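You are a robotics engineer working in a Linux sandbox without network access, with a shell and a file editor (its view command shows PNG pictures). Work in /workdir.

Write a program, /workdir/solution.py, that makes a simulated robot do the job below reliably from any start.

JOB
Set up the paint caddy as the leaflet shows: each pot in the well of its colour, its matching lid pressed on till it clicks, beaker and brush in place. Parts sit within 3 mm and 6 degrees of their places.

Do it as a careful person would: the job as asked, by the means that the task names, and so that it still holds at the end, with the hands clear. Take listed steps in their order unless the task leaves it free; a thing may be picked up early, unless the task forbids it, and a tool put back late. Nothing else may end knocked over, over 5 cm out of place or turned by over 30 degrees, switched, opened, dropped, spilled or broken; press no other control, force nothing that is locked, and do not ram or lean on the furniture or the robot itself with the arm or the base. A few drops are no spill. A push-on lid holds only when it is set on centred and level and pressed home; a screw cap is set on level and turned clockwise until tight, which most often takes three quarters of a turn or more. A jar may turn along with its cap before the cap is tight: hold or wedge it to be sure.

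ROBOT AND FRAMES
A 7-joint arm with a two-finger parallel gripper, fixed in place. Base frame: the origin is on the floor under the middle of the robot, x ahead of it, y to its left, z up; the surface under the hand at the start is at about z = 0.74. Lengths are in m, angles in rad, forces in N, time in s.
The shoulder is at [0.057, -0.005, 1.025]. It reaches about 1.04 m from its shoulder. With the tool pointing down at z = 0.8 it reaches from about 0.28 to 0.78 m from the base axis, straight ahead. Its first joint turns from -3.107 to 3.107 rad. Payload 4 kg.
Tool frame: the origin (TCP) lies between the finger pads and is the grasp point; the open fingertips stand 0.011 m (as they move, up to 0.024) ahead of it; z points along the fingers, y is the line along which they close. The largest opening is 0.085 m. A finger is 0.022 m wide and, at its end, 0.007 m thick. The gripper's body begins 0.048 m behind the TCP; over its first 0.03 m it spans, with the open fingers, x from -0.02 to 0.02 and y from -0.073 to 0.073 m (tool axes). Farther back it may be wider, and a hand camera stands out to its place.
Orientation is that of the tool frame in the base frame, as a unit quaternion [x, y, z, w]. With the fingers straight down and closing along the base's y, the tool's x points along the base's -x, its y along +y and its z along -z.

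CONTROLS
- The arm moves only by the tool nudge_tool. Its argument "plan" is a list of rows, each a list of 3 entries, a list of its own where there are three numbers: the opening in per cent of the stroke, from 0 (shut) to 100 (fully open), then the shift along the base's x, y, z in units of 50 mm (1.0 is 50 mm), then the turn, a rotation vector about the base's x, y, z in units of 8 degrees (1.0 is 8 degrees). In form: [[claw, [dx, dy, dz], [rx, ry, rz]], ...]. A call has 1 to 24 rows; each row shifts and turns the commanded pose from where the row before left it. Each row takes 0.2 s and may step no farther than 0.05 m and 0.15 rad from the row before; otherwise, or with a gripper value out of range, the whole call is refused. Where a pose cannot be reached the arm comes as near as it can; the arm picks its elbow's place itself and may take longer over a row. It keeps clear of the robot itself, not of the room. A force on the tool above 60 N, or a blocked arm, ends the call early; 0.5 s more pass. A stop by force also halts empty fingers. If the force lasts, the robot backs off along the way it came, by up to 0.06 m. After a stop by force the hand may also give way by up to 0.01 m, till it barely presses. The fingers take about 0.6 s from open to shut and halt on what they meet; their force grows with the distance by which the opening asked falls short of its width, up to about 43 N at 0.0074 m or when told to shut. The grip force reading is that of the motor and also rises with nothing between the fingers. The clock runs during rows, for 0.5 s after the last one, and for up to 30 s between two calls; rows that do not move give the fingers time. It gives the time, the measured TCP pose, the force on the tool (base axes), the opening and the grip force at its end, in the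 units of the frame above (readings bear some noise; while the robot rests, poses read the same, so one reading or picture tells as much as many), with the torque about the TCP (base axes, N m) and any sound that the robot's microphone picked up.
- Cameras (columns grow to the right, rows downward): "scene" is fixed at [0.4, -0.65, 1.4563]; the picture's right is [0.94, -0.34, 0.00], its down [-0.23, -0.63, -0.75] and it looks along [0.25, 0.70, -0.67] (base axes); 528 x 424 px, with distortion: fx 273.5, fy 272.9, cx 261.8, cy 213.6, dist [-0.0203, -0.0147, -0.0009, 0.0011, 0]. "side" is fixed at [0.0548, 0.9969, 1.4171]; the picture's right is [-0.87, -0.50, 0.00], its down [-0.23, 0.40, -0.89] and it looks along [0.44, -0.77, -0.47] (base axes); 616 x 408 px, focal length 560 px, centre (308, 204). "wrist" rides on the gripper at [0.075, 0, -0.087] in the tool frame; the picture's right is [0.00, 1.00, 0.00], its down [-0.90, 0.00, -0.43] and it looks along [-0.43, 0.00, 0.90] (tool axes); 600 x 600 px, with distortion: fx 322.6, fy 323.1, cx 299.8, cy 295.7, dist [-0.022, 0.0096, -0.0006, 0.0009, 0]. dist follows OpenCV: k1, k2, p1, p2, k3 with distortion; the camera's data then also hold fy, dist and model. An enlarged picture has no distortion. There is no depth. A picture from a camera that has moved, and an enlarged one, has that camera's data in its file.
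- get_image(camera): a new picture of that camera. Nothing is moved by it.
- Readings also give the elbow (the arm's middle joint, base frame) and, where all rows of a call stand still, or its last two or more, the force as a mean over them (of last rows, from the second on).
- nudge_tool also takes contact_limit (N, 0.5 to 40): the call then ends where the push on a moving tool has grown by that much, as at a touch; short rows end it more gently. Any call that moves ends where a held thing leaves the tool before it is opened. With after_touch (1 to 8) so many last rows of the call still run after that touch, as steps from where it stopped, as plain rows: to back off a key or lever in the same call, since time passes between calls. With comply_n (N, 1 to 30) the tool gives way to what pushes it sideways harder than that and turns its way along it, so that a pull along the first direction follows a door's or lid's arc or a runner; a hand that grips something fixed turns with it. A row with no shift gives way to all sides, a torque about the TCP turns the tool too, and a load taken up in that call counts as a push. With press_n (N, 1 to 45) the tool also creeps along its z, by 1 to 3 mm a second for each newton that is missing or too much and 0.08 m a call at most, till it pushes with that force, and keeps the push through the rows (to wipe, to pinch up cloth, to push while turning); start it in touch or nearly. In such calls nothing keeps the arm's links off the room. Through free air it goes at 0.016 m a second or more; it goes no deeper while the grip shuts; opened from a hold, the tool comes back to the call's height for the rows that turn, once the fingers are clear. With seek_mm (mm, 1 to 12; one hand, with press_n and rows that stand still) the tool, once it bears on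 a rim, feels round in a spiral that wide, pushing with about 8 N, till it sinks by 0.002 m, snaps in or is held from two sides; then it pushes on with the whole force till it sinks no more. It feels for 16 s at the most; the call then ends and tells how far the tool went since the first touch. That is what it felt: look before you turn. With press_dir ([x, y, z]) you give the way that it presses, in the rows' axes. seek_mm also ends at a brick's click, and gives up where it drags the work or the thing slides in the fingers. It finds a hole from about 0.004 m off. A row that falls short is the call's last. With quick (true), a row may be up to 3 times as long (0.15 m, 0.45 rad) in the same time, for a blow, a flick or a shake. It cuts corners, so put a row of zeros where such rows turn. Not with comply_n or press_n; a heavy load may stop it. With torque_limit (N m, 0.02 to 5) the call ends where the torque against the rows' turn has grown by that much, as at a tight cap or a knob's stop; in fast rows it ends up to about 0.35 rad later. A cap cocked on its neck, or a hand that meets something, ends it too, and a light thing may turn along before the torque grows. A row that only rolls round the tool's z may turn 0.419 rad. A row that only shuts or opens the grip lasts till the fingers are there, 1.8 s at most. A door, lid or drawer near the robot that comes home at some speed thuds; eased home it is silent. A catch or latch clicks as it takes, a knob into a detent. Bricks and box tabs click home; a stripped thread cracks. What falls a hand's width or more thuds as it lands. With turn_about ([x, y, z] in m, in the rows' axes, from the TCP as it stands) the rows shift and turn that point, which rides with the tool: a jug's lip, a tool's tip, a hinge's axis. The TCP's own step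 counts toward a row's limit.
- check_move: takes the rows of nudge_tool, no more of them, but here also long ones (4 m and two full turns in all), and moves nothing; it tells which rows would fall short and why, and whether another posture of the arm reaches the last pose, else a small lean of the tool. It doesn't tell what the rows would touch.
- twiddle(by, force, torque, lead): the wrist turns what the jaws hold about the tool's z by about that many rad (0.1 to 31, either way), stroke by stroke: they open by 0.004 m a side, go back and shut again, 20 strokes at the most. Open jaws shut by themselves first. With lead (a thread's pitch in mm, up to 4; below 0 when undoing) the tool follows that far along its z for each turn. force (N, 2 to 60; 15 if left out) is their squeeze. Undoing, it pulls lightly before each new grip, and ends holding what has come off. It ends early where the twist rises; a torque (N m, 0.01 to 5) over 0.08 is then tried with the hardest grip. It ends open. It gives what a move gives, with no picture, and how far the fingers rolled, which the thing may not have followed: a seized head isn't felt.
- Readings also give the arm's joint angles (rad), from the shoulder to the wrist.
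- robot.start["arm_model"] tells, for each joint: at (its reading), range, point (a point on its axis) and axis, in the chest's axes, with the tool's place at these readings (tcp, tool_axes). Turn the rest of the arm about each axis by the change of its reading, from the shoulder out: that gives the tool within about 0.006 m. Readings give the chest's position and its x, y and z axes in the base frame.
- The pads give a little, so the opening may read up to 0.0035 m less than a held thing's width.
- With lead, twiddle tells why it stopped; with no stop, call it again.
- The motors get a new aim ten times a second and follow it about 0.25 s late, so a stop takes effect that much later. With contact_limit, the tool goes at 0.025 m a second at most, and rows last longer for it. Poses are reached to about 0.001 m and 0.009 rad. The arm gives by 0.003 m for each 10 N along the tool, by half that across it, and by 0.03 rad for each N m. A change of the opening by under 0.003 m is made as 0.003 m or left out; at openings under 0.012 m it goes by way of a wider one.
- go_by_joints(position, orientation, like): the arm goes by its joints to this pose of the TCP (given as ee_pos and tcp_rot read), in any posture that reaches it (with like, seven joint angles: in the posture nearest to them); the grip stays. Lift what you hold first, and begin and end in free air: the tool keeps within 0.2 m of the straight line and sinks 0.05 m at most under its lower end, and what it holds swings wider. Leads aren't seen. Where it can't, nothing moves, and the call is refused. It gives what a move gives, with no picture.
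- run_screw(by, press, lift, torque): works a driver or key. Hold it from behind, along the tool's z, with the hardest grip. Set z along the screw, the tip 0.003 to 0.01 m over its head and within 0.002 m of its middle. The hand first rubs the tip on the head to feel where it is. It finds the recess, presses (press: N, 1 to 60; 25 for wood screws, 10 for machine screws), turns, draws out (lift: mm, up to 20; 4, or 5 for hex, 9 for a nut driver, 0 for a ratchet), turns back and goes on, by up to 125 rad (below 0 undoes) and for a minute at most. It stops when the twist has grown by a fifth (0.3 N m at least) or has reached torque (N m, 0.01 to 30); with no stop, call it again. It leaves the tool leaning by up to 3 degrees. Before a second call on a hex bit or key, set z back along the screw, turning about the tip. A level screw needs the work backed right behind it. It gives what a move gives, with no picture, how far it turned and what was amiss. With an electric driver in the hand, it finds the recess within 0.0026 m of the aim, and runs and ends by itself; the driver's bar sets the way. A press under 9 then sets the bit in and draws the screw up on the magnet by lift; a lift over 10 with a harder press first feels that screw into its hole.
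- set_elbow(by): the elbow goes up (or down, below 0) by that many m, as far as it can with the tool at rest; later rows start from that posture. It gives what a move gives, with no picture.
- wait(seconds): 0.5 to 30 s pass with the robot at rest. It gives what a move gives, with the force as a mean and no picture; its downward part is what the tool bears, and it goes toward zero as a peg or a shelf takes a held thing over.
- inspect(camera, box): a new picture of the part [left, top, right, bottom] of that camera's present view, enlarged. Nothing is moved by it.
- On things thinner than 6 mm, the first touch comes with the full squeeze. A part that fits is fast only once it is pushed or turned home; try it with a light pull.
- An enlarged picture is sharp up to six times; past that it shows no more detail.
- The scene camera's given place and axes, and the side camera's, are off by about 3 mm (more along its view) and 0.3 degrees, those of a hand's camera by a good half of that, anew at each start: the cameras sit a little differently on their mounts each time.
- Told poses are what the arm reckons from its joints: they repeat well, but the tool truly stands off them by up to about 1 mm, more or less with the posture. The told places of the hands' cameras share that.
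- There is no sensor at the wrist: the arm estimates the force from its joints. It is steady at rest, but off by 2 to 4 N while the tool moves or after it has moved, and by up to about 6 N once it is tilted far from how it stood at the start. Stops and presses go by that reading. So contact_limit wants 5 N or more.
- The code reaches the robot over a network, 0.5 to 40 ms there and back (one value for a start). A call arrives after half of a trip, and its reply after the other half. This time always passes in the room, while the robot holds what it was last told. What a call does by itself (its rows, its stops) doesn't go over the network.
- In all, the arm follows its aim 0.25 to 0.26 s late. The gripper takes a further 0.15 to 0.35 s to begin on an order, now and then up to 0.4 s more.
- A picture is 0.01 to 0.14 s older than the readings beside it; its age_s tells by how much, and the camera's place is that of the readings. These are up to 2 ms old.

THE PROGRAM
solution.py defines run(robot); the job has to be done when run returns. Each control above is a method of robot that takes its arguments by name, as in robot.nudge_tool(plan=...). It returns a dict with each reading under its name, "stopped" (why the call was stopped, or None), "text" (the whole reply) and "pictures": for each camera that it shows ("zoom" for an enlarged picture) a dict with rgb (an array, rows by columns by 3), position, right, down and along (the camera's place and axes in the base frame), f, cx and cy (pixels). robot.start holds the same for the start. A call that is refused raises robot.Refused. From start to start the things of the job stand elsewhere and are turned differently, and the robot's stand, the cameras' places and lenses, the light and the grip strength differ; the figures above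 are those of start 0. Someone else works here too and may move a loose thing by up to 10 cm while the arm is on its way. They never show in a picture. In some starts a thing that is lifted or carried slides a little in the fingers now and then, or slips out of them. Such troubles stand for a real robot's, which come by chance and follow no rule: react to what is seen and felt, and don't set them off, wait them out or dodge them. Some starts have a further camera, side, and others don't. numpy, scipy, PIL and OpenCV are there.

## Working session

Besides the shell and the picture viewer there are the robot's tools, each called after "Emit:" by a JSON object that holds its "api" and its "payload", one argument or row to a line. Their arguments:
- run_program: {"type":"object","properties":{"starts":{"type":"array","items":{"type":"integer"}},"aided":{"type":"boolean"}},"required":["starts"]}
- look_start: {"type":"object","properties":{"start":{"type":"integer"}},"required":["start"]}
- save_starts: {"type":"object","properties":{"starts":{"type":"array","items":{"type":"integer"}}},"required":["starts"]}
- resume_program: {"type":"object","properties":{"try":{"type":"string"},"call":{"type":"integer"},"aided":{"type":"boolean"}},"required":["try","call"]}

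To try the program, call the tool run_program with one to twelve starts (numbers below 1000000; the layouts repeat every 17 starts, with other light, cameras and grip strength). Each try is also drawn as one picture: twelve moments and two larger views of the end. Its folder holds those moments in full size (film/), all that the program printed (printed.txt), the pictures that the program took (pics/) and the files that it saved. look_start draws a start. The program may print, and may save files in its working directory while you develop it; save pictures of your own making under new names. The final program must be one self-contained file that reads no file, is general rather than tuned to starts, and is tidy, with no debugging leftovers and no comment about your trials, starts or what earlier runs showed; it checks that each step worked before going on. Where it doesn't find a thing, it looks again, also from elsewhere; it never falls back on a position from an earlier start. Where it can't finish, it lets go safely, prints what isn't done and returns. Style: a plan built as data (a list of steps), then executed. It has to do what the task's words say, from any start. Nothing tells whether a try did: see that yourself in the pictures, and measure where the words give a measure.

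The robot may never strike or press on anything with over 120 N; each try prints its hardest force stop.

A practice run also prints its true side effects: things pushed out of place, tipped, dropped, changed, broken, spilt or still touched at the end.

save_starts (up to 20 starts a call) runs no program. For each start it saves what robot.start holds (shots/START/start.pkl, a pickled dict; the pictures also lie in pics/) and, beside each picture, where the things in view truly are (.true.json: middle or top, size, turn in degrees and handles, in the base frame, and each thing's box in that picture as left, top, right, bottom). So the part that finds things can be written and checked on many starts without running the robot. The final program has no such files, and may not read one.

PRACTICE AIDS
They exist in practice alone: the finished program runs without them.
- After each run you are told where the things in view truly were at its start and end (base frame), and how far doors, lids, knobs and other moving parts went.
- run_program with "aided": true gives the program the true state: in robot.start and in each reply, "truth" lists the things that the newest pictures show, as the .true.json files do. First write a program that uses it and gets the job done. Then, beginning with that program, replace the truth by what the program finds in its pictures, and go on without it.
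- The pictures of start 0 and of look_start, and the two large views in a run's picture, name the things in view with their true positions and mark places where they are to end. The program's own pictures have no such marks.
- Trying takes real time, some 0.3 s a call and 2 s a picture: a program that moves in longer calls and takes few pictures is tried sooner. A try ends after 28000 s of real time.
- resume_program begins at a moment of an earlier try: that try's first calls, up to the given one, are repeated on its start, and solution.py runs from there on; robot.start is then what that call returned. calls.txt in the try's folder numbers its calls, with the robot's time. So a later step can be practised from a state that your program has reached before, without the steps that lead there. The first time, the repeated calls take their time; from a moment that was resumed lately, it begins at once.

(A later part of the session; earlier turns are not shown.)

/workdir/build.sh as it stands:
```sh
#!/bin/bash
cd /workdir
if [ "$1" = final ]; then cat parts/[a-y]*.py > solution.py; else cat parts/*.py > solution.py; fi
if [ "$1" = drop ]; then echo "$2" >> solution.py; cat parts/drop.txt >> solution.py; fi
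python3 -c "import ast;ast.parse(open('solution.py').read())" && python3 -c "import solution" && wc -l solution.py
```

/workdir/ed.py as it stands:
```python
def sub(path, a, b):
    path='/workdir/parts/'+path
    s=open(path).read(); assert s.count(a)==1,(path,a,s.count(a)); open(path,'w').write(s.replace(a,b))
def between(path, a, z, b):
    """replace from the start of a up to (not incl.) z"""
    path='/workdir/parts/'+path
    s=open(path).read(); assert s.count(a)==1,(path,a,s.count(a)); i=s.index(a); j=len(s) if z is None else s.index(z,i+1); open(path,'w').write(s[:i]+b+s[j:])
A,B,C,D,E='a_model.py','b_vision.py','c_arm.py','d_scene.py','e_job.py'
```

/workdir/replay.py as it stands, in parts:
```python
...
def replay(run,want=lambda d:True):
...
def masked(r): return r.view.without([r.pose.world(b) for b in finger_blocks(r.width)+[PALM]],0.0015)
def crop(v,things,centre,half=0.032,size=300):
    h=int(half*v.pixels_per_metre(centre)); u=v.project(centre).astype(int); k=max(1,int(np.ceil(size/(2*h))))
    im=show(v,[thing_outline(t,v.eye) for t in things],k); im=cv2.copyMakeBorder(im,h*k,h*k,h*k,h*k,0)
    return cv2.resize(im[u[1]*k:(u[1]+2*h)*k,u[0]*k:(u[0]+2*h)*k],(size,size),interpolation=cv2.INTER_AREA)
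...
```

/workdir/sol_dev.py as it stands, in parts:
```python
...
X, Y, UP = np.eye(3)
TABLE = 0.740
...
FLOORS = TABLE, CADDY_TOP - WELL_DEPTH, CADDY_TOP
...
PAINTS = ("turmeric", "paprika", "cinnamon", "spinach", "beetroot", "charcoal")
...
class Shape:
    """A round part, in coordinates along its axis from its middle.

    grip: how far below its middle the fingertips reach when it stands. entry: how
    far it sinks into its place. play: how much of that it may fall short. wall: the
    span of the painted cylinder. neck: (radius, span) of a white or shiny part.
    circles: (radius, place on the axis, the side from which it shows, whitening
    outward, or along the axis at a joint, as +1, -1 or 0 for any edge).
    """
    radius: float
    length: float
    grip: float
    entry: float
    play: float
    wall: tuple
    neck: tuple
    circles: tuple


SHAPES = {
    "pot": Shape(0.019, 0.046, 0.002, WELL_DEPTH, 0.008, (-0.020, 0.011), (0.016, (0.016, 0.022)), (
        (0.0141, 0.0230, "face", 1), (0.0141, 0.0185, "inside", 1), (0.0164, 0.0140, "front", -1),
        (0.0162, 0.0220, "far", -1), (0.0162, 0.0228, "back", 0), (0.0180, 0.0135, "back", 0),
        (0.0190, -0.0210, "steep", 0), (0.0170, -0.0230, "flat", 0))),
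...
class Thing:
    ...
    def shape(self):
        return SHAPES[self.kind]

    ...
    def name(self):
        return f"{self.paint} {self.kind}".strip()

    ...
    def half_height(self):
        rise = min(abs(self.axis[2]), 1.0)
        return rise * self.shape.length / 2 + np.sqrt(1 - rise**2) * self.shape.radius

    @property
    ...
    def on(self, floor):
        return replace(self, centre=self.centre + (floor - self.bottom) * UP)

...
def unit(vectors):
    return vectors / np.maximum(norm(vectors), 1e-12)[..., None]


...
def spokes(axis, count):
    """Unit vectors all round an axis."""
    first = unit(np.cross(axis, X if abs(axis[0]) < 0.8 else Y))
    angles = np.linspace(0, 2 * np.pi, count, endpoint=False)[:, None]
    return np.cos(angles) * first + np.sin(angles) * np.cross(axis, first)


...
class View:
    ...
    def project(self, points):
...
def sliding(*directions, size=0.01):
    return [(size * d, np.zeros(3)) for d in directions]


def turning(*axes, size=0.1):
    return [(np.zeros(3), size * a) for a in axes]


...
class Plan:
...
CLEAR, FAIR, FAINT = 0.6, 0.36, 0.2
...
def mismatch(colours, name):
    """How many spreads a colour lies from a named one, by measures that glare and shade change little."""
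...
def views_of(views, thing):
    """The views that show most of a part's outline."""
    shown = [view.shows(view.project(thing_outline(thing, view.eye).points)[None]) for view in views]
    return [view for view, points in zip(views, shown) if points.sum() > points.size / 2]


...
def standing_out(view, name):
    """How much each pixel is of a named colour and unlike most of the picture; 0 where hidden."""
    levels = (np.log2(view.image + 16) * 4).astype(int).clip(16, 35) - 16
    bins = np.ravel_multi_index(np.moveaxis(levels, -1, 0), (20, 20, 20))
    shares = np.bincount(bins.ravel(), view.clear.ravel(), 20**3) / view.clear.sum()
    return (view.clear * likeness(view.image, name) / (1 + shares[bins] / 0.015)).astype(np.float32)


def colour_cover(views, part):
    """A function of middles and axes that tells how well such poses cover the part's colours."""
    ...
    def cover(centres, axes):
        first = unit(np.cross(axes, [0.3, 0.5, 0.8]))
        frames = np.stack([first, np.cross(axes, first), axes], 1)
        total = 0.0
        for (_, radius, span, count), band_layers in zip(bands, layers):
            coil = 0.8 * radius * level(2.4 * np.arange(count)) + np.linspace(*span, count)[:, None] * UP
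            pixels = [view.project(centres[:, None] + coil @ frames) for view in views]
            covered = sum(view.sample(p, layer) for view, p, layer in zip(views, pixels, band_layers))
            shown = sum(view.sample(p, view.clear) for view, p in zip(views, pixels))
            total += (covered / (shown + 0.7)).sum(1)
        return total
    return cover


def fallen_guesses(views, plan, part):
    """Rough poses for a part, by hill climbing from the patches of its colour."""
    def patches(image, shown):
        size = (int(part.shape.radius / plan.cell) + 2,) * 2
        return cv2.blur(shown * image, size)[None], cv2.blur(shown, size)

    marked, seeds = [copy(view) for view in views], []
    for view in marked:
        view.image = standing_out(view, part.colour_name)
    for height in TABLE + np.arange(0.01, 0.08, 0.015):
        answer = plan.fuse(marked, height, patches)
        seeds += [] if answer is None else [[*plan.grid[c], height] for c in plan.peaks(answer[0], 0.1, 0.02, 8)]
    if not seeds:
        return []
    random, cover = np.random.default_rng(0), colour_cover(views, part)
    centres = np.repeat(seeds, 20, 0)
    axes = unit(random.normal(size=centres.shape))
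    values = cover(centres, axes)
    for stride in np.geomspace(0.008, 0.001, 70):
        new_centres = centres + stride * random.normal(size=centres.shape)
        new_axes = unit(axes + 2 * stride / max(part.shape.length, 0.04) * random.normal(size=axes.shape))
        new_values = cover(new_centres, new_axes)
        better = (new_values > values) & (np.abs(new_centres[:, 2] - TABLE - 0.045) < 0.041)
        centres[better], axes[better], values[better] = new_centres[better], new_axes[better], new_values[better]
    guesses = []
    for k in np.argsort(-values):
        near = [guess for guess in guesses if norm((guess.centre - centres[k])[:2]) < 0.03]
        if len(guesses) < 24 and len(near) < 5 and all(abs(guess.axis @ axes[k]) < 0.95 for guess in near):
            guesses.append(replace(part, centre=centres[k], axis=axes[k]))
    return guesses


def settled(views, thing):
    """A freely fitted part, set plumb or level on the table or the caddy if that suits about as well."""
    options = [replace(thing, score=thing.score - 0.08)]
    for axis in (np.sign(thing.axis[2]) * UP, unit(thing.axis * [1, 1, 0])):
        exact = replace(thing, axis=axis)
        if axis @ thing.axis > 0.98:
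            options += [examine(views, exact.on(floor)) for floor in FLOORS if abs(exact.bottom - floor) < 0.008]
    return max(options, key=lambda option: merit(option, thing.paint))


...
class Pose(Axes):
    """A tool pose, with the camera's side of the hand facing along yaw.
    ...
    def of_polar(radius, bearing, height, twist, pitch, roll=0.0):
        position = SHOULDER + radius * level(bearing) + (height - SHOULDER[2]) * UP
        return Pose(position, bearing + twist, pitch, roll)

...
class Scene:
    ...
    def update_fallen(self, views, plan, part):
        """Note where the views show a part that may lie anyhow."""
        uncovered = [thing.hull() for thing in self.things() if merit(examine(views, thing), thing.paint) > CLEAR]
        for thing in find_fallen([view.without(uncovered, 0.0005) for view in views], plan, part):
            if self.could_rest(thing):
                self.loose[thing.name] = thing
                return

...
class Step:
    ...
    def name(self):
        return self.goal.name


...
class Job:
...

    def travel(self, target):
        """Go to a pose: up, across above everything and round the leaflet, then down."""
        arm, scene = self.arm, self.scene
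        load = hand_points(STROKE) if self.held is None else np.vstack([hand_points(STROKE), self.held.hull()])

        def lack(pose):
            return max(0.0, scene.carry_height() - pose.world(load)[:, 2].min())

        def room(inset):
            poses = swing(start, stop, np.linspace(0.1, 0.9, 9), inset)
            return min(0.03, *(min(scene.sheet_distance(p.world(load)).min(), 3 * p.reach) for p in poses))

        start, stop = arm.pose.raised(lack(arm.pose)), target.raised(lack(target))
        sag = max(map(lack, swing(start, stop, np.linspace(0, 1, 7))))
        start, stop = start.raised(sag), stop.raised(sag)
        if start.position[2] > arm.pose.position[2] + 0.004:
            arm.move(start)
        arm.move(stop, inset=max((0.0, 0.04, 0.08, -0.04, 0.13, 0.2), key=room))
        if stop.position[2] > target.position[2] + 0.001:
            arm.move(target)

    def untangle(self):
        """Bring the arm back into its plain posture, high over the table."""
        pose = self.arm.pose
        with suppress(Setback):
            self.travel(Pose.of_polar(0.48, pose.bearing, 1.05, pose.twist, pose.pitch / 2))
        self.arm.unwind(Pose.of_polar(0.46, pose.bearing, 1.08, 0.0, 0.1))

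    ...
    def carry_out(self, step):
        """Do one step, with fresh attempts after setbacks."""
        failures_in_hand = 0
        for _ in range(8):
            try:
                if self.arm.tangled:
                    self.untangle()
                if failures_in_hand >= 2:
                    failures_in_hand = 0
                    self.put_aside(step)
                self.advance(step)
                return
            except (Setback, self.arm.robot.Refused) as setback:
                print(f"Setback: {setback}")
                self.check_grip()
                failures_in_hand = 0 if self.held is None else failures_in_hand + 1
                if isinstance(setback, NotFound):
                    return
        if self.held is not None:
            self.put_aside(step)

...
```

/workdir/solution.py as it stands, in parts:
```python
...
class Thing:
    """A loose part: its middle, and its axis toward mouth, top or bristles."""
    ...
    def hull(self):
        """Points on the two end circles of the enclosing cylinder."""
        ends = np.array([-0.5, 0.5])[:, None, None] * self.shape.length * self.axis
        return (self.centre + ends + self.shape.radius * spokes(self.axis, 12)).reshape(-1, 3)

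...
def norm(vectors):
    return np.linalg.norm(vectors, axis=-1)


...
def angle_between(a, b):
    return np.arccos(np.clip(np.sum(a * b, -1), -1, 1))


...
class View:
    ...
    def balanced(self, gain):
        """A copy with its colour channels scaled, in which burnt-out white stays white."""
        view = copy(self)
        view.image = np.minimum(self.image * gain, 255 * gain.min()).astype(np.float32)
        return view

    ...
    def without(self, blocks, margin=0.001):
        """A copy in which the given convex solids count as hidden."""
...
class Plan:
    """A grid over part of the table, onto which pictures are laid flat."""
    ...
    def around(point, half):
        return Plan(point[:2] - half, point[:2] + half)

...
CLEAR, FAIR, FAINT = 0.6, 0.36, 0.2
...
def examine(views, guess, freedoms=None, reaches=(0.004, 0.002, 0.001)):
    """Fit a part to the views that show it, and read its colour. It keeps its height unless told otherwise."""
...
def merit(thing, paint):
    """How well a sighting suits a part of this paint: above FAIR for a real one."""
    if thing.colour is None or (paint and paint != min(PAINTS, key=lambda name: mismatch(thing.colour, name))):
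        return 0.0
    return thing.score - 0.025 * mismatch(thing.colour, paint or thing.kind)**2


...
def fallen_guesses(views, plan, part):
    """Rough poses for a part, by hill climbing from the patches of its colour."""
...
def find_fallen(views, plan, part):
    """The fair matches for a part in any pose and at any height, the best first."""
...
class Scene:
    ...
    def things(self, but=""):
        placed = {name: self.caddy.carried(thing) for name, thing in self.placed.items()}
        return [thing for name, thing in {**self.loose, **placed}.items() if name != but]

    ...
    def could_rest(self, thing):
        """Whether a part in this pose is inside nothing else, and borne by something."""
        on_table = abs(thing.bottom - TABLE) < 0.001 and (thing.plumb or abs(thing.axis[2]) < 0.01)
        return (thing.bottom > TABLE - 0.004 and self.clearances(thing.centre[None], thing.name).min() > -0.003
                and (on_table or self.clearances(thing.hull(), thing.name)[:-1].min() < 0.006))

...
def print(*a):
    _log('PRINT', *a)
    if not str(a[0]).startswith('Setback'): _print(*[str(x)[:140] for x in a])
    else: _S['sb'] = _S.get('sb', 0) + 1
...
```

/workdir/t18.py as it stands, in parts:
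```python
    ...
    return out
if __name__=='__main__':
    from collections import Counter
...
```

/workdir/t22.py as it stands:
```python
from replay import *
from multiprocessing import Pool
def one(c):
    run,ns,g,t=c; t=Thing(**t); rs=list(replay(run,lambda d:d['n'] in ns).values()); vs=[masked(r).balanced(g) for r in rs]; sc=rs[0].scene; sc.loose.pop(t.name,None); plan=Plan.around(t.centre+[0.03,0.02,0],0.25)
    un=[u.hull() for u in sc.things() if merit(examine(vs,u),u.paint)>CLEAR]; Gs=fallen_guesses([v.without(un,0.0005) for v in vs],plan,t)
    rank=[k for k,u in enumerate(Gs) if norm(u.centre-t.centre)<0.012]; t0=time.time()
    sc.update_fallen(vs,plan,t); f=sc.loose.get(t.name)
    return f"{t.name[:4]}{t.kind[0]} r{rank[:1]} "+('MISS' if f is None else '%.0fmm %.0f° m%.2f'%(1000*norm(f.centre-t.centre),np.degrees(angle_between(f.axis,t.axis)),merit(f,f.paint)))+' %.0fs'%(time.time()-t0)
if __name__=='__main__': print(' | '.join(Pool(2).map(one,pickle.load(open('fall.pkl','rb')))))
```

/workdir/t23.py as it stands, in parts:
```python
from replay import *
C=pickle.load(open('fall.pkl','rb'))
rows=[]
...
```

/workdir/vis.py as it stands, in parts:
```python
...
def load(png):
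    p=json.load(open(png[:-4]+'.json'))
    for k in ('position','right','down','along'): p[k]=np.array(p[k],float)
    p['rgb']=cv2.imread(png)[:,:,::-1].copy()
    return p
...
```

View /tmp/m.png

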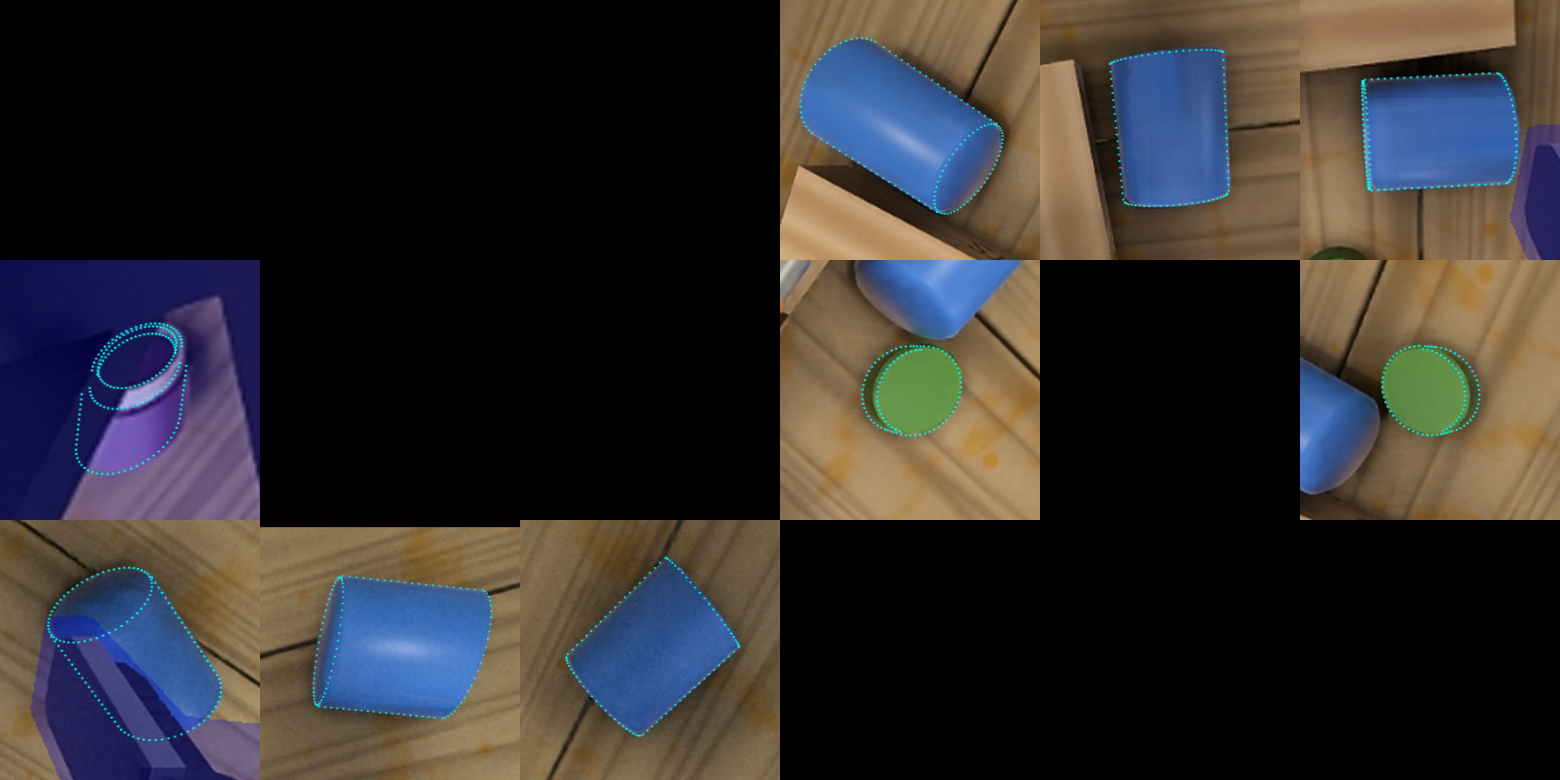

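```bash
cd /workdir && cat > t24.py <<'EOF'
from replay import *
import solution as S
np.set_printoptions(precision=2,suppress=True)
C=pickle.load(open('fall.pkl','rb'))
for i in map(int,sys.argv[1:]):
    run,ns,g,t=C[i]; t=Thing(**t); rs=list(replay(run,lambda d:d['n'] in ns).values()); vs=[masked(r).balanced(g) for r in rs]; sc=rs[0].scene; sc.loose.pop(t.name,None); plan=Plan.around(t.centre+[0.03,0.02,0],0.25)
    e=examine(vs,t); print('case',i,'truth fit',e.score,merit(e,e.paint),e.colour,sc.could_rest(e))
    un=[u for u in sc.things() if merit(examine(vs,u),u.paint)>CLEAR]; print([ (u.name,int(1000*norm(u.centre-t.centre))) for u in un if norm(u.centre-t.centre)<0.1])
    v2=[v.without([u.hull() for u in un],0.0005) for v in vs]
    for u in fallen_guesses(v2,plan,t)[:7]: print('  guess',1000*(u.centre-t.centre),np.degrees(angle_between(u.axis,t.axis)))
    for u in find_fallen(v2,plan,t)[:4]: print('  found',1000*(u.centre-t.centre),np.degrees(angle_between(u.axis,t.axis)),merit(u,u.paint),sc.could_rest(u))
EOF
export OMP_NUM_THREADS=1; python3 t24.py 10 22 15
```

```text
case 10 truth fit 0.69383174 0.6357143873378864 [ 68.26 113.45 196.4 ] True
[]
  guess [ -3.06   0.05 -18.86] 112.11046546407168
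  guess [  3.63  -0.68 -17.85] 153.7254515187961
  guess [  5.73  -0.54 -18.49] 146.5375895817621
  guess [ -2.8    1.19 -17.75] 109.35064130935667
  guess [ 2.26  2.37 -9.03] 91.1084712319979
  guess [166.73  13.72 -11.4 ] 80.78716960944267
  guess [167.14  11.94 -13.16] 138.48236969626507
case 22 truth fit 0.7224559 0.6848265680823549 [ 58.21 101.42 175.12] True
[]
  guess [ 8.89  2.51 -8.46] 97.3450552398705
  guess [ 6.27  1.08 -6.89] 112.49126845185937
  guess [  3.59  -2.58 -17.93] 118.98610305346254
  guess [ 2.68 -1.08  0.63] 18.128649875659224
  guess [  7.88  -0.77 -17.83] 69.97183828835304
  guess [202.76   9.86  -9.24] 98.18964654645417
  guess [206.18   8.64 -15.13] 61.85267560848855
  found [ 0.5  -0.33 -2.86] 15.136132711262517 0.32880667780155476 False
  found [-0.3  -0.52 -1.38] 164.42582196973405 0.31817506663133777 False
case 15 truth fit 0.6624744 0.6430300062954093 [109.11 163.93  82.52] True
[]
  guess [3.55 1.23 0.51] 75.63510152488905
  guess [2.85 1.48 2.18] 134.80415151920926
  guess [0.54 4.03 1.02] 124.99372420508922
  guess [-0.45  2.09  5.05] 87.41166537684933
  guess [0.88 1.8  2.96] 112.04761546744672
  guess [-172.68  115.98   26.73] 86.33103097296178
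  guess [-146.79  109.68   41.38] 84.65809297235113
  found [ 0.64 -0.39 -1.31] 10.024194788829933 0.6874595136954952 False
  found [ 0.63 -0.38 -1.29] 10.063223923990817 0.683911095570097 False
  found [ 0.66 -0.41 -1.26] 10.380793725154492 0.6802189563068289 False
  found [ 0.64 -0.4  -1.32] 10.032435941134638 0.6772306318242333 False
```

```bash
cd /workdir && cat > /tmp/e14.py <<'EOF'
from ed import *
sub(A, """    neck: tuple
    circles: tuple

""", """    neck: tuple
    circles: tuple

    def half_height(self, axis):
        rise = np.minimum(np.abs(axis[..., 2]), 1.0)
        return rise * self.length / 2 + np.sqrt(1 - rise**2) * self.radius

""")
sub(A, """        rise = min(abs(self.axis[2]), 1.0)
        return rise * self.shape.length / 2 + np.sqrt(1 - rise**2) * self.shape.radius
""", """        return self.shape.half_height(self.axis)
""")
sub(B, "/ (1 + shares[bins] / 0.015))", "/ (1 + (shares[bins] / 0.018)**2))")
sub(B, """    centres = np.repeat(seeds, 20, 0)
    axes = unit(random.normal(size=centres.shape))
    values = cover(centres, axes)
""", """    centres = np.repeat(seeds, 20, 0)
    axes, values = unit(random.normal(size=centres.shape)), np.zeros(len(centres))
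""")
sub(B, """        new_values = cover(new_centres, new_axes)
        better = (new_values > values) & (np.abs(new_centres[:, 2] - TABLE - 0.045) < 0.041)
""", """        new_centres[:, 2] = np.clip(new_centres[:, 2], TABLE + part.shape.half_height(new_axes), TABLE + 0.086)
        new_values = cover(new_centres, new_axes)
        better = new_values > values
""")
between(B, "def settled(", None, '''def settlings(views, thing):
    """A freely fitted part, and the same set plumb or level on the table or the caddy, which is likelier."""
    options = [replace(thing, score=thing.score - 0.08)]
    for axis in (np.sign(thing.axis[2]) * UP, unit(thing.axis * [1, 1, 0])):
        exact = replace(thing, axis=axis)
        if axis @ thing.axis > 0.95:
            options += [examine(views, exact.on(floor)) for floor in FLOORS if abs(exact.bottom - floor) < 0.008]
    return options


def find_fallen(views, plan, part):
    """The fair matches for a part in any pose and at any height, the best first."""
    found = []
    for guess in fallen_guesses(views, plan, part):
        for axis in (guess.axis, -guess.axis) + (() if part.kind == "brush" else (UP, -UP)):
            freedoms = sliding(X, Y, UP) + turning(*spokes(axis, 4)[:2], size=0.3)
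            thing = examine(views, replace(guess, axis=axis), freedoms, (0.005, 0.004, 0.003, 0.002, 0.001))
            if merit(thing, part.paint) > FAIR:
                found += [option for option in settlings(views, thing) if merit(option, part.paint) > FAIR - 0.04]
    return sorted(found, key=lambda thing: -merit(thing, part.paint))
''')
EOF
PYTHONPATH=. python3 /tmp/e14.py && ./build.sh && export OMP_NUM_THREADS=1 && time python3 t22.py
```

```text
1906 solution.py
turmp r[0] 0mm 0° m0.71 6s | turmp r[0] 0mm 0° m0.75 7s | paprp r[0] 0mm 0° m0.68 5s | cinnp r[0] 181mm 96° m0.53 6s | spinp r[0] 0mm 0° m0.62 6s | beetp r[] MISS 1s | turml r[0] 0mm 0° m0.62 6s | paprl r[3] 1mm 174° m0.74 4s | cinnl r[0] 0mm 0° m0.69 6s | charl r[0] 0mm 1° m0.62 5s | beakb r[0] 0mm 0° m0.63 4s | brusb r[0] 0mm 0° m0.70 7s | spinp r[0] 0mm 0° m0.67 5s | spinp r[0] 0mm 0° m0.74 6s | beetp r[] MISS 0s | spinl r[0] 0mm 0° m0.66 4s | turmp r[0] 0mm 0° m0.65 6s | turmp r[0] 0mm 0° m0.75 7s | paprp r[0] 0mm 0° m0.87 7s | cinnl r[0] 0mm 0° m0.66 6s | beetl r[0] 0mm 0° m0.68 5s | charl r[0] 1mm 4° m0.70 3s | beakb r[0] 0mm 0° m0.69 4s | brusb r[0] 0mm 0° m0.73 6s | spinl r[] MISS 0s | spinl r[0] 1mm 180° m0.82 4s | turml r[2] 25mm 2° m0.72 5s | turml r[0] 1mm 175° m0.50 4s
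real	1m34.129s
user	2m49.879s
sys	0m4.547s
```

```bash
cd /workdir && cat > t25.py <<'EOF'
from replay import *
C=pickle.load(open('fall.pkl','rb'))
rows=[]
for i in map(int,sys.argv[1:]):
    run,ns,g,t=C[i]; t=Thing(**t); rs=list(replay(run,lambda d:d['n'] in ns).values()); vs=[masked(r).balanced(g) for r in rs]; sc=rs[0].scene; sc.loose.pop(t.name,None); plan=Plan.around(t.centre+[0.03,0.02,0],0.25)
    sc.update_fallen(vs,plan,t); f=sc.loose.get(t.name); print(i,f,[ (u.name,int(1000*norm(u.centre-f.centre)),round(float(merit(examine(vs,u),u.paint)),2)) for u in sc.things() if norm(u.centre-f.centre)<0.06])
    for q in (t,f):
        ims=[]
        for v in vs:
            u=v.project(q.centre)
            ims.append(crop(v,[q],q.centre,0.05,260) if (u>0).all() and (u<600).all() else np.zeros((260,260,3),np.uint8))
        rows.append(np.hstack(ims))
cv2.imwrite('/tmp/m.png',np.vstack([np.hstack(rows[k:k+2]) for k in range(0,len(rows),2)]))
EOF
export OMP_NUM_THREADS=1; python3 t25.py 3 26
```

```text
3 Thing(kind='pot', centre=array([0.6161, 0.0229, 0.7997]), axis=array([ 0.0511, -0.3329, -0.9416]), paint='cinnamon', score=np.float32(0.55438226), colour=array([107.1618,  84.643 ,  75.5028], dtype=float32)) [('cinnamon pot', 0, 0.6), ('paprika pot', 58, 0.79)]
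26 Thing(kind='lid', centre=array([ 0.4659, -0.385 ,  0.8172]), axis=array([0.8616, 0.5073, 0.0156]), paint='turmeric', score=np.float32(0.7718661), colour=array([228.5904, 187.551 ,  57.7606], dtype=float32)) [('turmeric lid', 0, 0.19), ('beetroot pot', 48, 0.69), ('charcoal pot', 54, 0.8)]
```

View /tmp/m.png

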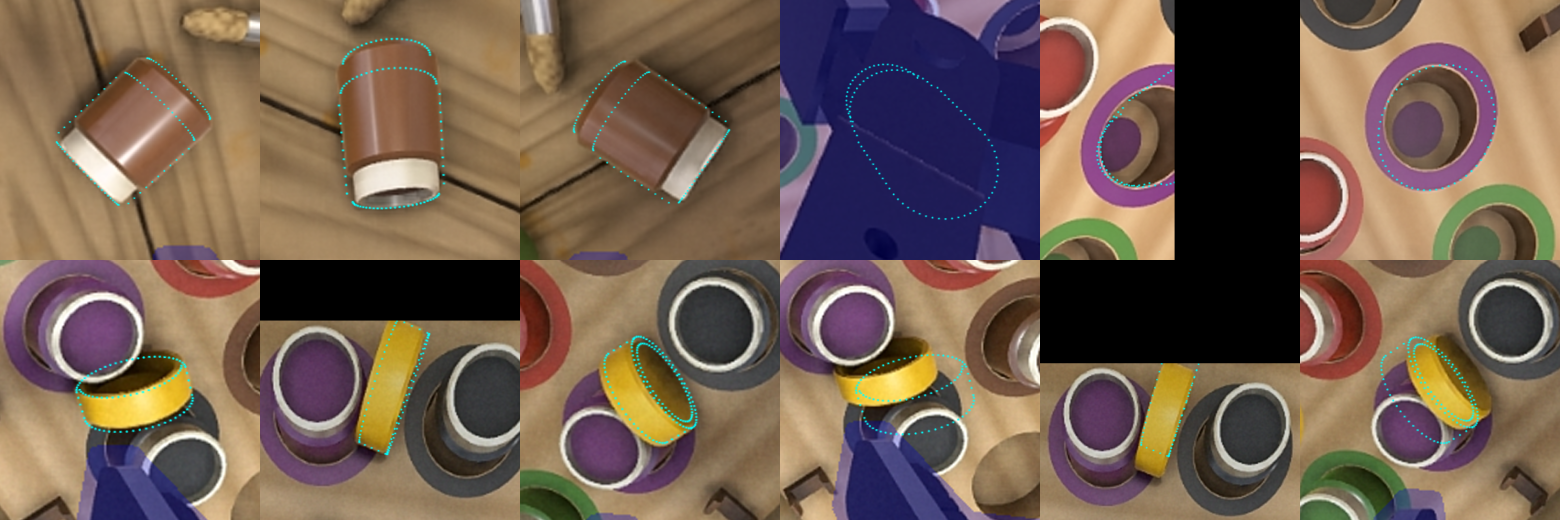

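```bash
cd /workdir && cat > t26.py <<'EOF'
from replay import *
np.set_printoptions(precision=2,suppress=True)
C=pickle.load(open('fall.pkl','rb'))
run,ns,g,t=C[3]; t=Thing(**t); rs=list(replay(run,lambda d:d['n'] in ns).values()); vs=[masked(r).balanced(g) for r in rs]; sc=rs[0].scene; sc.loose.pop(t.name,None); plan=Plan.around(t.centre+[0.03,0.02,0],0.25)
for s in (1,-1):
  for d in (-0.006,-0.003,0,0.003,0.006):
    e=examine(vs,replace(t,axis=s*t.axis,centre=t.centre+d*t.axis)); print(s,d,e.score,merit(e,e.paint),e.colour,1000*(e.centre-t.centre),[round(float(mismatch(e.colour,p)),1) for p in PAINTS])
for u in fallen_guesses(vs,plan,t)[:7]: print('  guess',1000*(u.centre-t.centre),np.degrees(angle_between(u.axis,t.axis)))
EOF
export OMP_NUM_THREADS=1; python3 t26.py
```

```text
1 -0.006 0.3552546 0.3325297770222848 [162.71 119.51 100.97] [-2.56 -0.68  0.  ] [3.5, 4.7, 1.0, 10.8, 8.5, 7.7]
1 -0.003 0.46518686 0.4415279766344815 [163.59 122.65  99.44] [ 0.02 -0.15  0.  ] [3.3, 5.8, 1.0, 10.9, 8.7, 7.8]
1 0 0.48770073 0.4697915789163788 [162.9  121.88  99.62] [0.04 0.01 0.  ] [3.3, 5.6, 0.8, 10.8, 8.6, 7.8]
1 0.003 0.486961 0.46781780269275425 [163.01 121.85  99.22] [0.08 0.01 0.  ] [3.3, 5.6, 0.9, 10.9, 8.7, 7.8]
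1 0.006 0.3819469 0.33919195892392495 [161.75 116.24  87.06] [6.17 2.89 0.  ] [2.8, 6.1, 1.3, 11.3, 9.1, 8.2]
-1 -0.006 0.19201577 0.12340725071549176 [161.69 121.37  93.65] [-4.96 -2.8   0.  ] [3.0, 6.5, 1.7, 10.9, 8.9, 7.9]
-1 -0.003 0.53437924 0.49150657439771805 [160.89 113.78  83.57] [-0.85 -0.58  0.  ] [2.7, 6.0, 1.3, 11.4, 9.1, 8.3]
-1 0 0.5421702 0.49922317015244577 [160.89 113.78  83.57] [-0.84 -0.56  0.  ] [2.7, 6.0, 1.3, 11.4, 9.1, 8.3]
-1 0.003 0.60092485 0.5577586057317875 [161.06 113.59  83.18] [-0.64 -0.49  0.  ] [2.7, 6.0, 1.3, 11.4, 9.2, 8.3]
-1 0.006 0.3096665 0.266518962990192 [159.39 111.96  81.38] [8.   3.63 0.  ] [2.7, 5.9, 1.3, 11.4, 9.1, 8.3]
  guess [ 1.29 -1.13  0.51] 178.6715743279933
  guess [-0.07 -2.58  6.81] 159.01472173189725
  guess [-0.55 -1.02  7.45] 160.2861674886106
  guess [ 0.94 -2.58  0.9 ] 146.60595537961407
  guess [1.15 1.16 6.01] 158.94654132131853
  guess [  92.27 -120.53    3.85] 30.566935474036136
  guess [  89.08 -118.48   12.76] 66.35441049539722
```

```bash
cd /workdir && cat > /tmp/e15.py <<'EOF'
from ed import *
sub(B, """            total += (covered / (shown + 0.7)).sum(1)
        return total
""", """            total += (covered / (shown + 0.7)).sum(1)
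        return total / sum(count for *_, count in bands)
""")
sub(B, "def fallen_guesses(views, plan, part):", "def fallen_guesses(views, plan, part, cover):")
sub(B, """    random, cover = np.random.default_rng(0), colour_cover(views, part)
    centres = np.repeat(seeds, 20, 0)
""", """    random, centres = np.random.default_rng(0), np.repeat(seeds, 20, 0)
""")
sub(B, """    options = [replace(thing, score=thing.score - 0.08)]
""", """    options = [replace(thing, score=thing.score - 0.08)] if len(views_of(views, thing)) > 1 else []
""")
between(B, "def find_fallen(", None, '''def find_fallen(views, plan, part, known):
    """The fair matches for a part in any pose and at any height, the best first; known things aren't it."""
    masked = [view.without([thing.hull() for thing in known], 0.0005) for view in views]
    cover, found = colour_cover(masked, part), []
    for guess in fallen_guesses(masked, plan, part, cover):
        for axis in (guess.axis, -guess.axis) + (() if part.kind == "brush" else (UP, -UP)):
            freedoms = sliding(X, Y, UP) + turning(*spokes(axis, 4)[:2], size=0.3)
            thing = examine(views, replace(guess, axis=axis), freedoms, (0.005, 0.004, 0.003, 0.002, 0.001))
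            if merit(thing, part.paint) > FAIR:
                found += [option for option in settlings(views, thing) if merit(option, part.paint) > FAIR - 0.04]
    return sorted(found, key=lambda thing: -merit(thing, part.paint) - cover(thing.centre[None], thing.axis[None])[0])
''')
sub(D, """        uncovered = [thing.hull() for thing in self.things() if merit(examine(views, thing), thing.paint) > CLEAR]
        for thing in find_fallen([view.without(uncovered, 0.0005) for view in views], plan, part):
""", """        known = [thing for thing in self.things() if merit(examine(views, thing), thing.paint) > CLEAR]
        for thing in find_fallen(views, plan, part, known):
""")
EOF
PYTHONPATH=. python3 /tmp/e15.py && sed -i 's/after=lambda r, v, pl, p: _log(.fallen/after=lambda r, v, pl, p, k: _log('"'"'fallen/' parts/z_dev.py && ./build.sh && cat > t22.py <<'EOF'
from replay import *
from multiprocessing import Pool
def one(c):
    run,ns,g,t=c; t=Thing(**t); rs=list(replay(run,lambda d:d['n'] in ns).values()); vs=[masked(r).balanced(g) for r in rs]; sc=rs[0].scene; sc.loose.pop(t.name,None); plan=Plan.around(t.centre+[0.03,0.02,0],0.25)
    known=[u for u in sc.things() if merit(examine(vs,u),u.paint)>CLEAR]; t0=time.time()
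    F=[f for f in find_fallen(vs,plan,t,known) if sc.could_rest(f)]; cov=colour_cover([v.without([u.hull() for u in known],0.0005) for v in vs],t)
    d=lambda f:'%.0fmm %.0f° m%.2f c%.2f'%(1000*norm(f.centre-t.centre),np.degrees(angle_between(f.axis,t.axis)),merit(f,f.paint),cov(f.centre[None],f.axis[None])[0])
    other=[f for f in F if norm(f.centre-t.centre)>0.015]
    return f"{t.name[:4]}{t.kind[0]} "+('MISS' if not F else d(F[0]))+(' [%s]'%d(other[0]) if other else '')
if __name__=='__main__': print(' | '.join(Pool(2).map(one,pickle.load(open('fall.pkl','rb')))))
EOF
export OMP_NUM_THREADS=1 && time python3 t22.py
```

```text
1906 solution.py
turmp 0mm 0° m0.71 c0.39 | turmp 0mm 0° m0.75 c0.47 [207mm 55° m0.50 c0.17] | paprp 0mm 0° m0.68 c0.56 | cinnp 1mm 179° m0.50 c0.47 [181mm 96° m0.53 c0.14] | spinp 0mm 0° m0.62 c0.46 | beetp MISS | turml 0mm 0° m0.62 c0.63 | paprl 1mm 174° m0.75 c0.64 | cinnl 0mm 0° m0.69 c0.42 | charl 0mm 1° m0.62 c0.54 | beakb 0mm 0° m0.63 c0.56 | brusb 0mm 0° m0.70 c0.61 | spinp 0mm 0° m0.67 c0.57 | spinp 0mm 0° m0.74 c0.36 | beetp MISS | spinl 0mm 0° m0.66 c0.63 | turmp 0mm 0° m0.65 c0.42 | turmp 0mm 0° m0.75 c0.48 | paprp 0mm 0° m0.87 c0.39 | cinnl 0mm 0° m0.66 c0.49 | beetl 0mm 0° m0.68 c0.64 | charl 1mm 4° m0.70 c0.67 | beakb 0mm 0° m0.69 c0.56 | brusb 0mm 0° m0.73 c0.55 | spinl MISS | spinl 1mm 180° m0.82 c0.58 | turml 1mm 179° m0.45 c0.41 | turml 2mm 0° m0.53 c0.42
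real	1m7.797s
user	2m4.336s
sys	0m3.227s
```

```bash
cd /workdir && python3 - <<'EOF'
import re,glob,numpy as np
for run in sorted(glob.glob('runs/0[01][0789]_start*')):
    try: log=open(run+'/log.txt').read()
    except: continue
    q=np.array([[float(x) for x in m.split()] for m in re.findall(r' q \[(.*?)\]',log)])
    if len(q)<5: continue
    q=q[3:]
    t=(abs(q[:,2])>1.1)|(abs(q[:,4])>1.4)|(q[:,5]<0.1)
    print(run,len(q),'tangled',t.sum(),'max q2 %.1f q4 %.1f min q5 %.1f'%(abs(q[:,2]).max(),abs(q[:,4]).max(),q[:,5].min()))
EOF
cat ev.py summ.py
```

```text
runs/008_start0 230 tangled 7 max q2 1.1 q4 0.8 min q5 -0.2
runs/009_start1 246 tangled 6 max q2 0.8 q4 0.3 min q5 -0.1
runs/009_start2 238 tangled 0 max q2 0.8 q4 0.3 min q5 0.1
runs/009_start3 221 tangled 6 max q2 1.1 q4 1.1 min q5 -0.1
runs/009_start4 235 tangled 9 max q2 1.3 q4 0.8 min q5 0.3
runs/010_start10 221 tangled 0 max q2 1.1 q4 0.6 min q5 0.4
runs/010_start11 292 tangled 4 max q2 1.3 q4 0.6 min q5 0.3
runs/010_start12 216 tangled 18 max q2 1.6 q4 0.7 min q5 0.2
runs/010_start13 643 tangled 182 max q2 3.0 q4 1.3 min q5 0.2
runs/010_start14 220 tangled 0 max q2 0.8 q4 0.5 min q5 0.4
runs/010_start15 289 tangled 0 max q2 0.8 q4 0.3 min q5 0.6
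runs/010_start16 277 tangled 0 max q2 0.8 q4 0.5 min q5 0.4
runs/010_start5 243 tangled 0 max q2 0.9 q4 0.5 min q5 0.1
runs/010_start6 225 tangled 0 max q2 0.8 q4 0.3 min q5 0.4
runs/010_start7 231 tangled 0 max q2 1.1 q4 0.6 min q5 0.4
runs/010_start8 291 tangled 1 max q2 1.2 q4 0.6 min q5 0.2
runs/010_start9 219 tangled 0 max q2 1.0 q4 0.7 min q5 0.3
runs/017_start0 1285 tangled 1220 max q2 2.3 q4 3.0 min q5 -2.1
runs/017_start6 1028 tangled 502 max q2 2.2 q4 2.8 min q5 -2.0
import re,sys
run=sys.argv[1]; only=sys.argv[2:]; step=''; out=[]
def flush():
    if out and len(out)>1 and (not only or any(o in step for o in only)):
        r=[];
        for e in out[1:]:
            k=e.split(' ',1)[1]
            if r and r[-1][1]==k: r[-1][2]+=1
            else: r.append([e.split(' ')[0],k,1])
        print(out[0],'; '.join(f'{n} {k}'+(f' x{c}' if c>1 else '') for n,k,c in r)[:int(900 if only else 520)])
for l in open('runs/'+run+'/log.txt'):
    m=re.match(r'\[ *(\d+) +[\d.]+\] (.*)',l)
    if not m: continue
    n,t=m.groups()
    if t.startswith('=== STEP'): flush(); step=t[9:]; out=['## '+step+':']
    elif t.startswith('DROP'): out.append(n+' DROP')
    elif t.startswith('FOUND'):
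        k=re.search(r'c \[(.*?)\] ax \[(.*?)\].*merit (\S+)',t); c=[round(float(x)) for x in k.group(1).split()]; out.append(f'{n} FOUND {c[0]},{c[1]},{c[2]} az{float(k.group(2).split()[2])/57.3:.2f} m{k.group(3)}')
    elif t.startswith('PRINT Setback') and 'dev drop' not in t: out.append(n+' '+t[15:].replace('the '+step,'').replace('the ','').strip()[:34])
    elif t.startswith('REFUSED') or 'Traceback' in t: out.append(n+' '+t[:80])
flush()
import re,sys,numpy as np
vec=lambda s:np.array([float(x) for x in s.split()])
for run in sys.argv[1:]:
    L=open(run+'/log.txt').read().split('\n'); print('##',run)
    S={k:[] for k in ('sight','held','caddy','check','short','F','mv')}; step=''; h0=None; ev=[]; Q=[]
    for l in L:
        n=l[1:4].strip()
        if m:=re.search(r'STEP (.*)',l): step=m.group(1)
        elif m:=re.search(r'sight .*merit (\S+)',l): S['sight'].append((float(m.group(1)),n))
        elif m:=re.search(r'\] (held0|held ) .*c \[(.*?)\] ax \[(.*?)\] sc (\S+)',l):
            h=(vec(m.group(2)),vec(m.group(3)))
            if m.group(1)=='held0': h0=h
            else:
                S['held'].append((float(m.group(4)),n)); d=h[0]-h0[0]; a=np.linalg.norm(h[1]-h0[1])
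                if np.linalg.norm(d)>1.5 or a>2: ev.append(f'{n} {step} slid {np.round(d,1)} {a:.0f}deg sc {m.group(4)}')
        elif m:=re.search(r'caddy (\w+) .*sc (\S+)',l):
            S['caddy'].append((float(m.group(2)),n))
            if m.group(1)!='True': ev.append(f'{n} caddy lost')
        elif m:=re.search(r'check (\w+) .*',l):
            k=re.search(r'array\(\[(.*?)\]\), (\S+)\)',l)
            if m.group(1)=='True': S['check'].append((float(k.group(2)),n)); S['mv'].append((-round(np.linalg.norm(vec(k.group(1).replace(',',' '))),1),n))
            else: ev.append(f'{n} {step} check failed')
        elif m:=re.search(r'lower short (\S+)',l): S['short'].append(m.group(1))
        elif m:=re.search(r' F \[(.*?)\].* q \[(.*?)\]',l):
            S['F'].append((-round(np.linalg.norm(vec(m.group(1)))),n)); Q.append(vec(m.group(2)))
            if 'STOP' in l and 'changed by as much' not in l: ev.append(f'{n} {step} '+l[l.index('STOP'):][:60])
            if re.search(r'\] (thud|crack|\w*knock)',l[l.index(' q '):]): ev.append(f'{n} {step} heard '+l[l.index(' q '):].split(']')[1][:20])
        elif re.search('PRINT|SEARCH|ASIDE|REFUSED|press False|sight None|Traceback',l): ev.append(f'{n} {step}: '+l[13:90])
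    print('  lows:',{k:sorted(S[k])[:2] for k in ('sight','held','caddy','check','mv','F')}.__repr__().replace("'",'').replace('np.float64',''))
    Q=np.array(Q[2:]); print('  short',' '.join(S['short']),'| q',Q.min(0),Q.max(0))
    for e in ev: print('   ',e)
```

```bash
cd /workdir && cat > /tmp/e16.py <<'EOF'
from ed import *
sub(B, """    return sorted(found, key=lambda thing: -merit(thing, part.paint) - cover(thing.centre[None], thing.axis[None])[0])
""", """    rated = [(cover(thing.centre[None], thing.axis[None])[0], thing) for thing in found]
    rated.sort(key=lambda pair: -pair[0] - merit(pair[1], part.paint))
    return [thing for covered, thing in rated if covered > 0.2]
""")
sub(E, """    def travel(self, target):
        \"\"\"Go to a pose: up, across above everything and round the leaflet, then down.\"\"\"
""", """    def travel(self, target):
        \"\"\"Go to a pose, by way of the plain posture if the empty arm has strayed from it.\"\"\"
        if self.held is None and self.arm.tangled:
            self.untangle()
        self.cross(target)

    def cross(self, target):
        \"\"\"Go up, across above everything and round the leaflet, then down.\"\"\"
""")
sub(E, "            self.travel(Pose.of_polar(0.48, pose.bearing, 1.05, pose.twist, pose.pitch / 2))", "            self.cross(Pose.of_polar(0.48, pose.bearing, 1.05, pose.twist, pose.pitch / 2))")
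sub(E, """                if self.arm.tangled:
                    self.untangle()
                if failures_in_hand >= 2:""", """                if failures_in_hand and self.arm.tangled:
                    self.untangle()
                if failures_in_hand >= 2:""")
EOF
PYTHONPATH=. python3 /tmp/e16.py && ./build.sh && cp -r parts v/parts_018
```

```text
1914 solution.py
```

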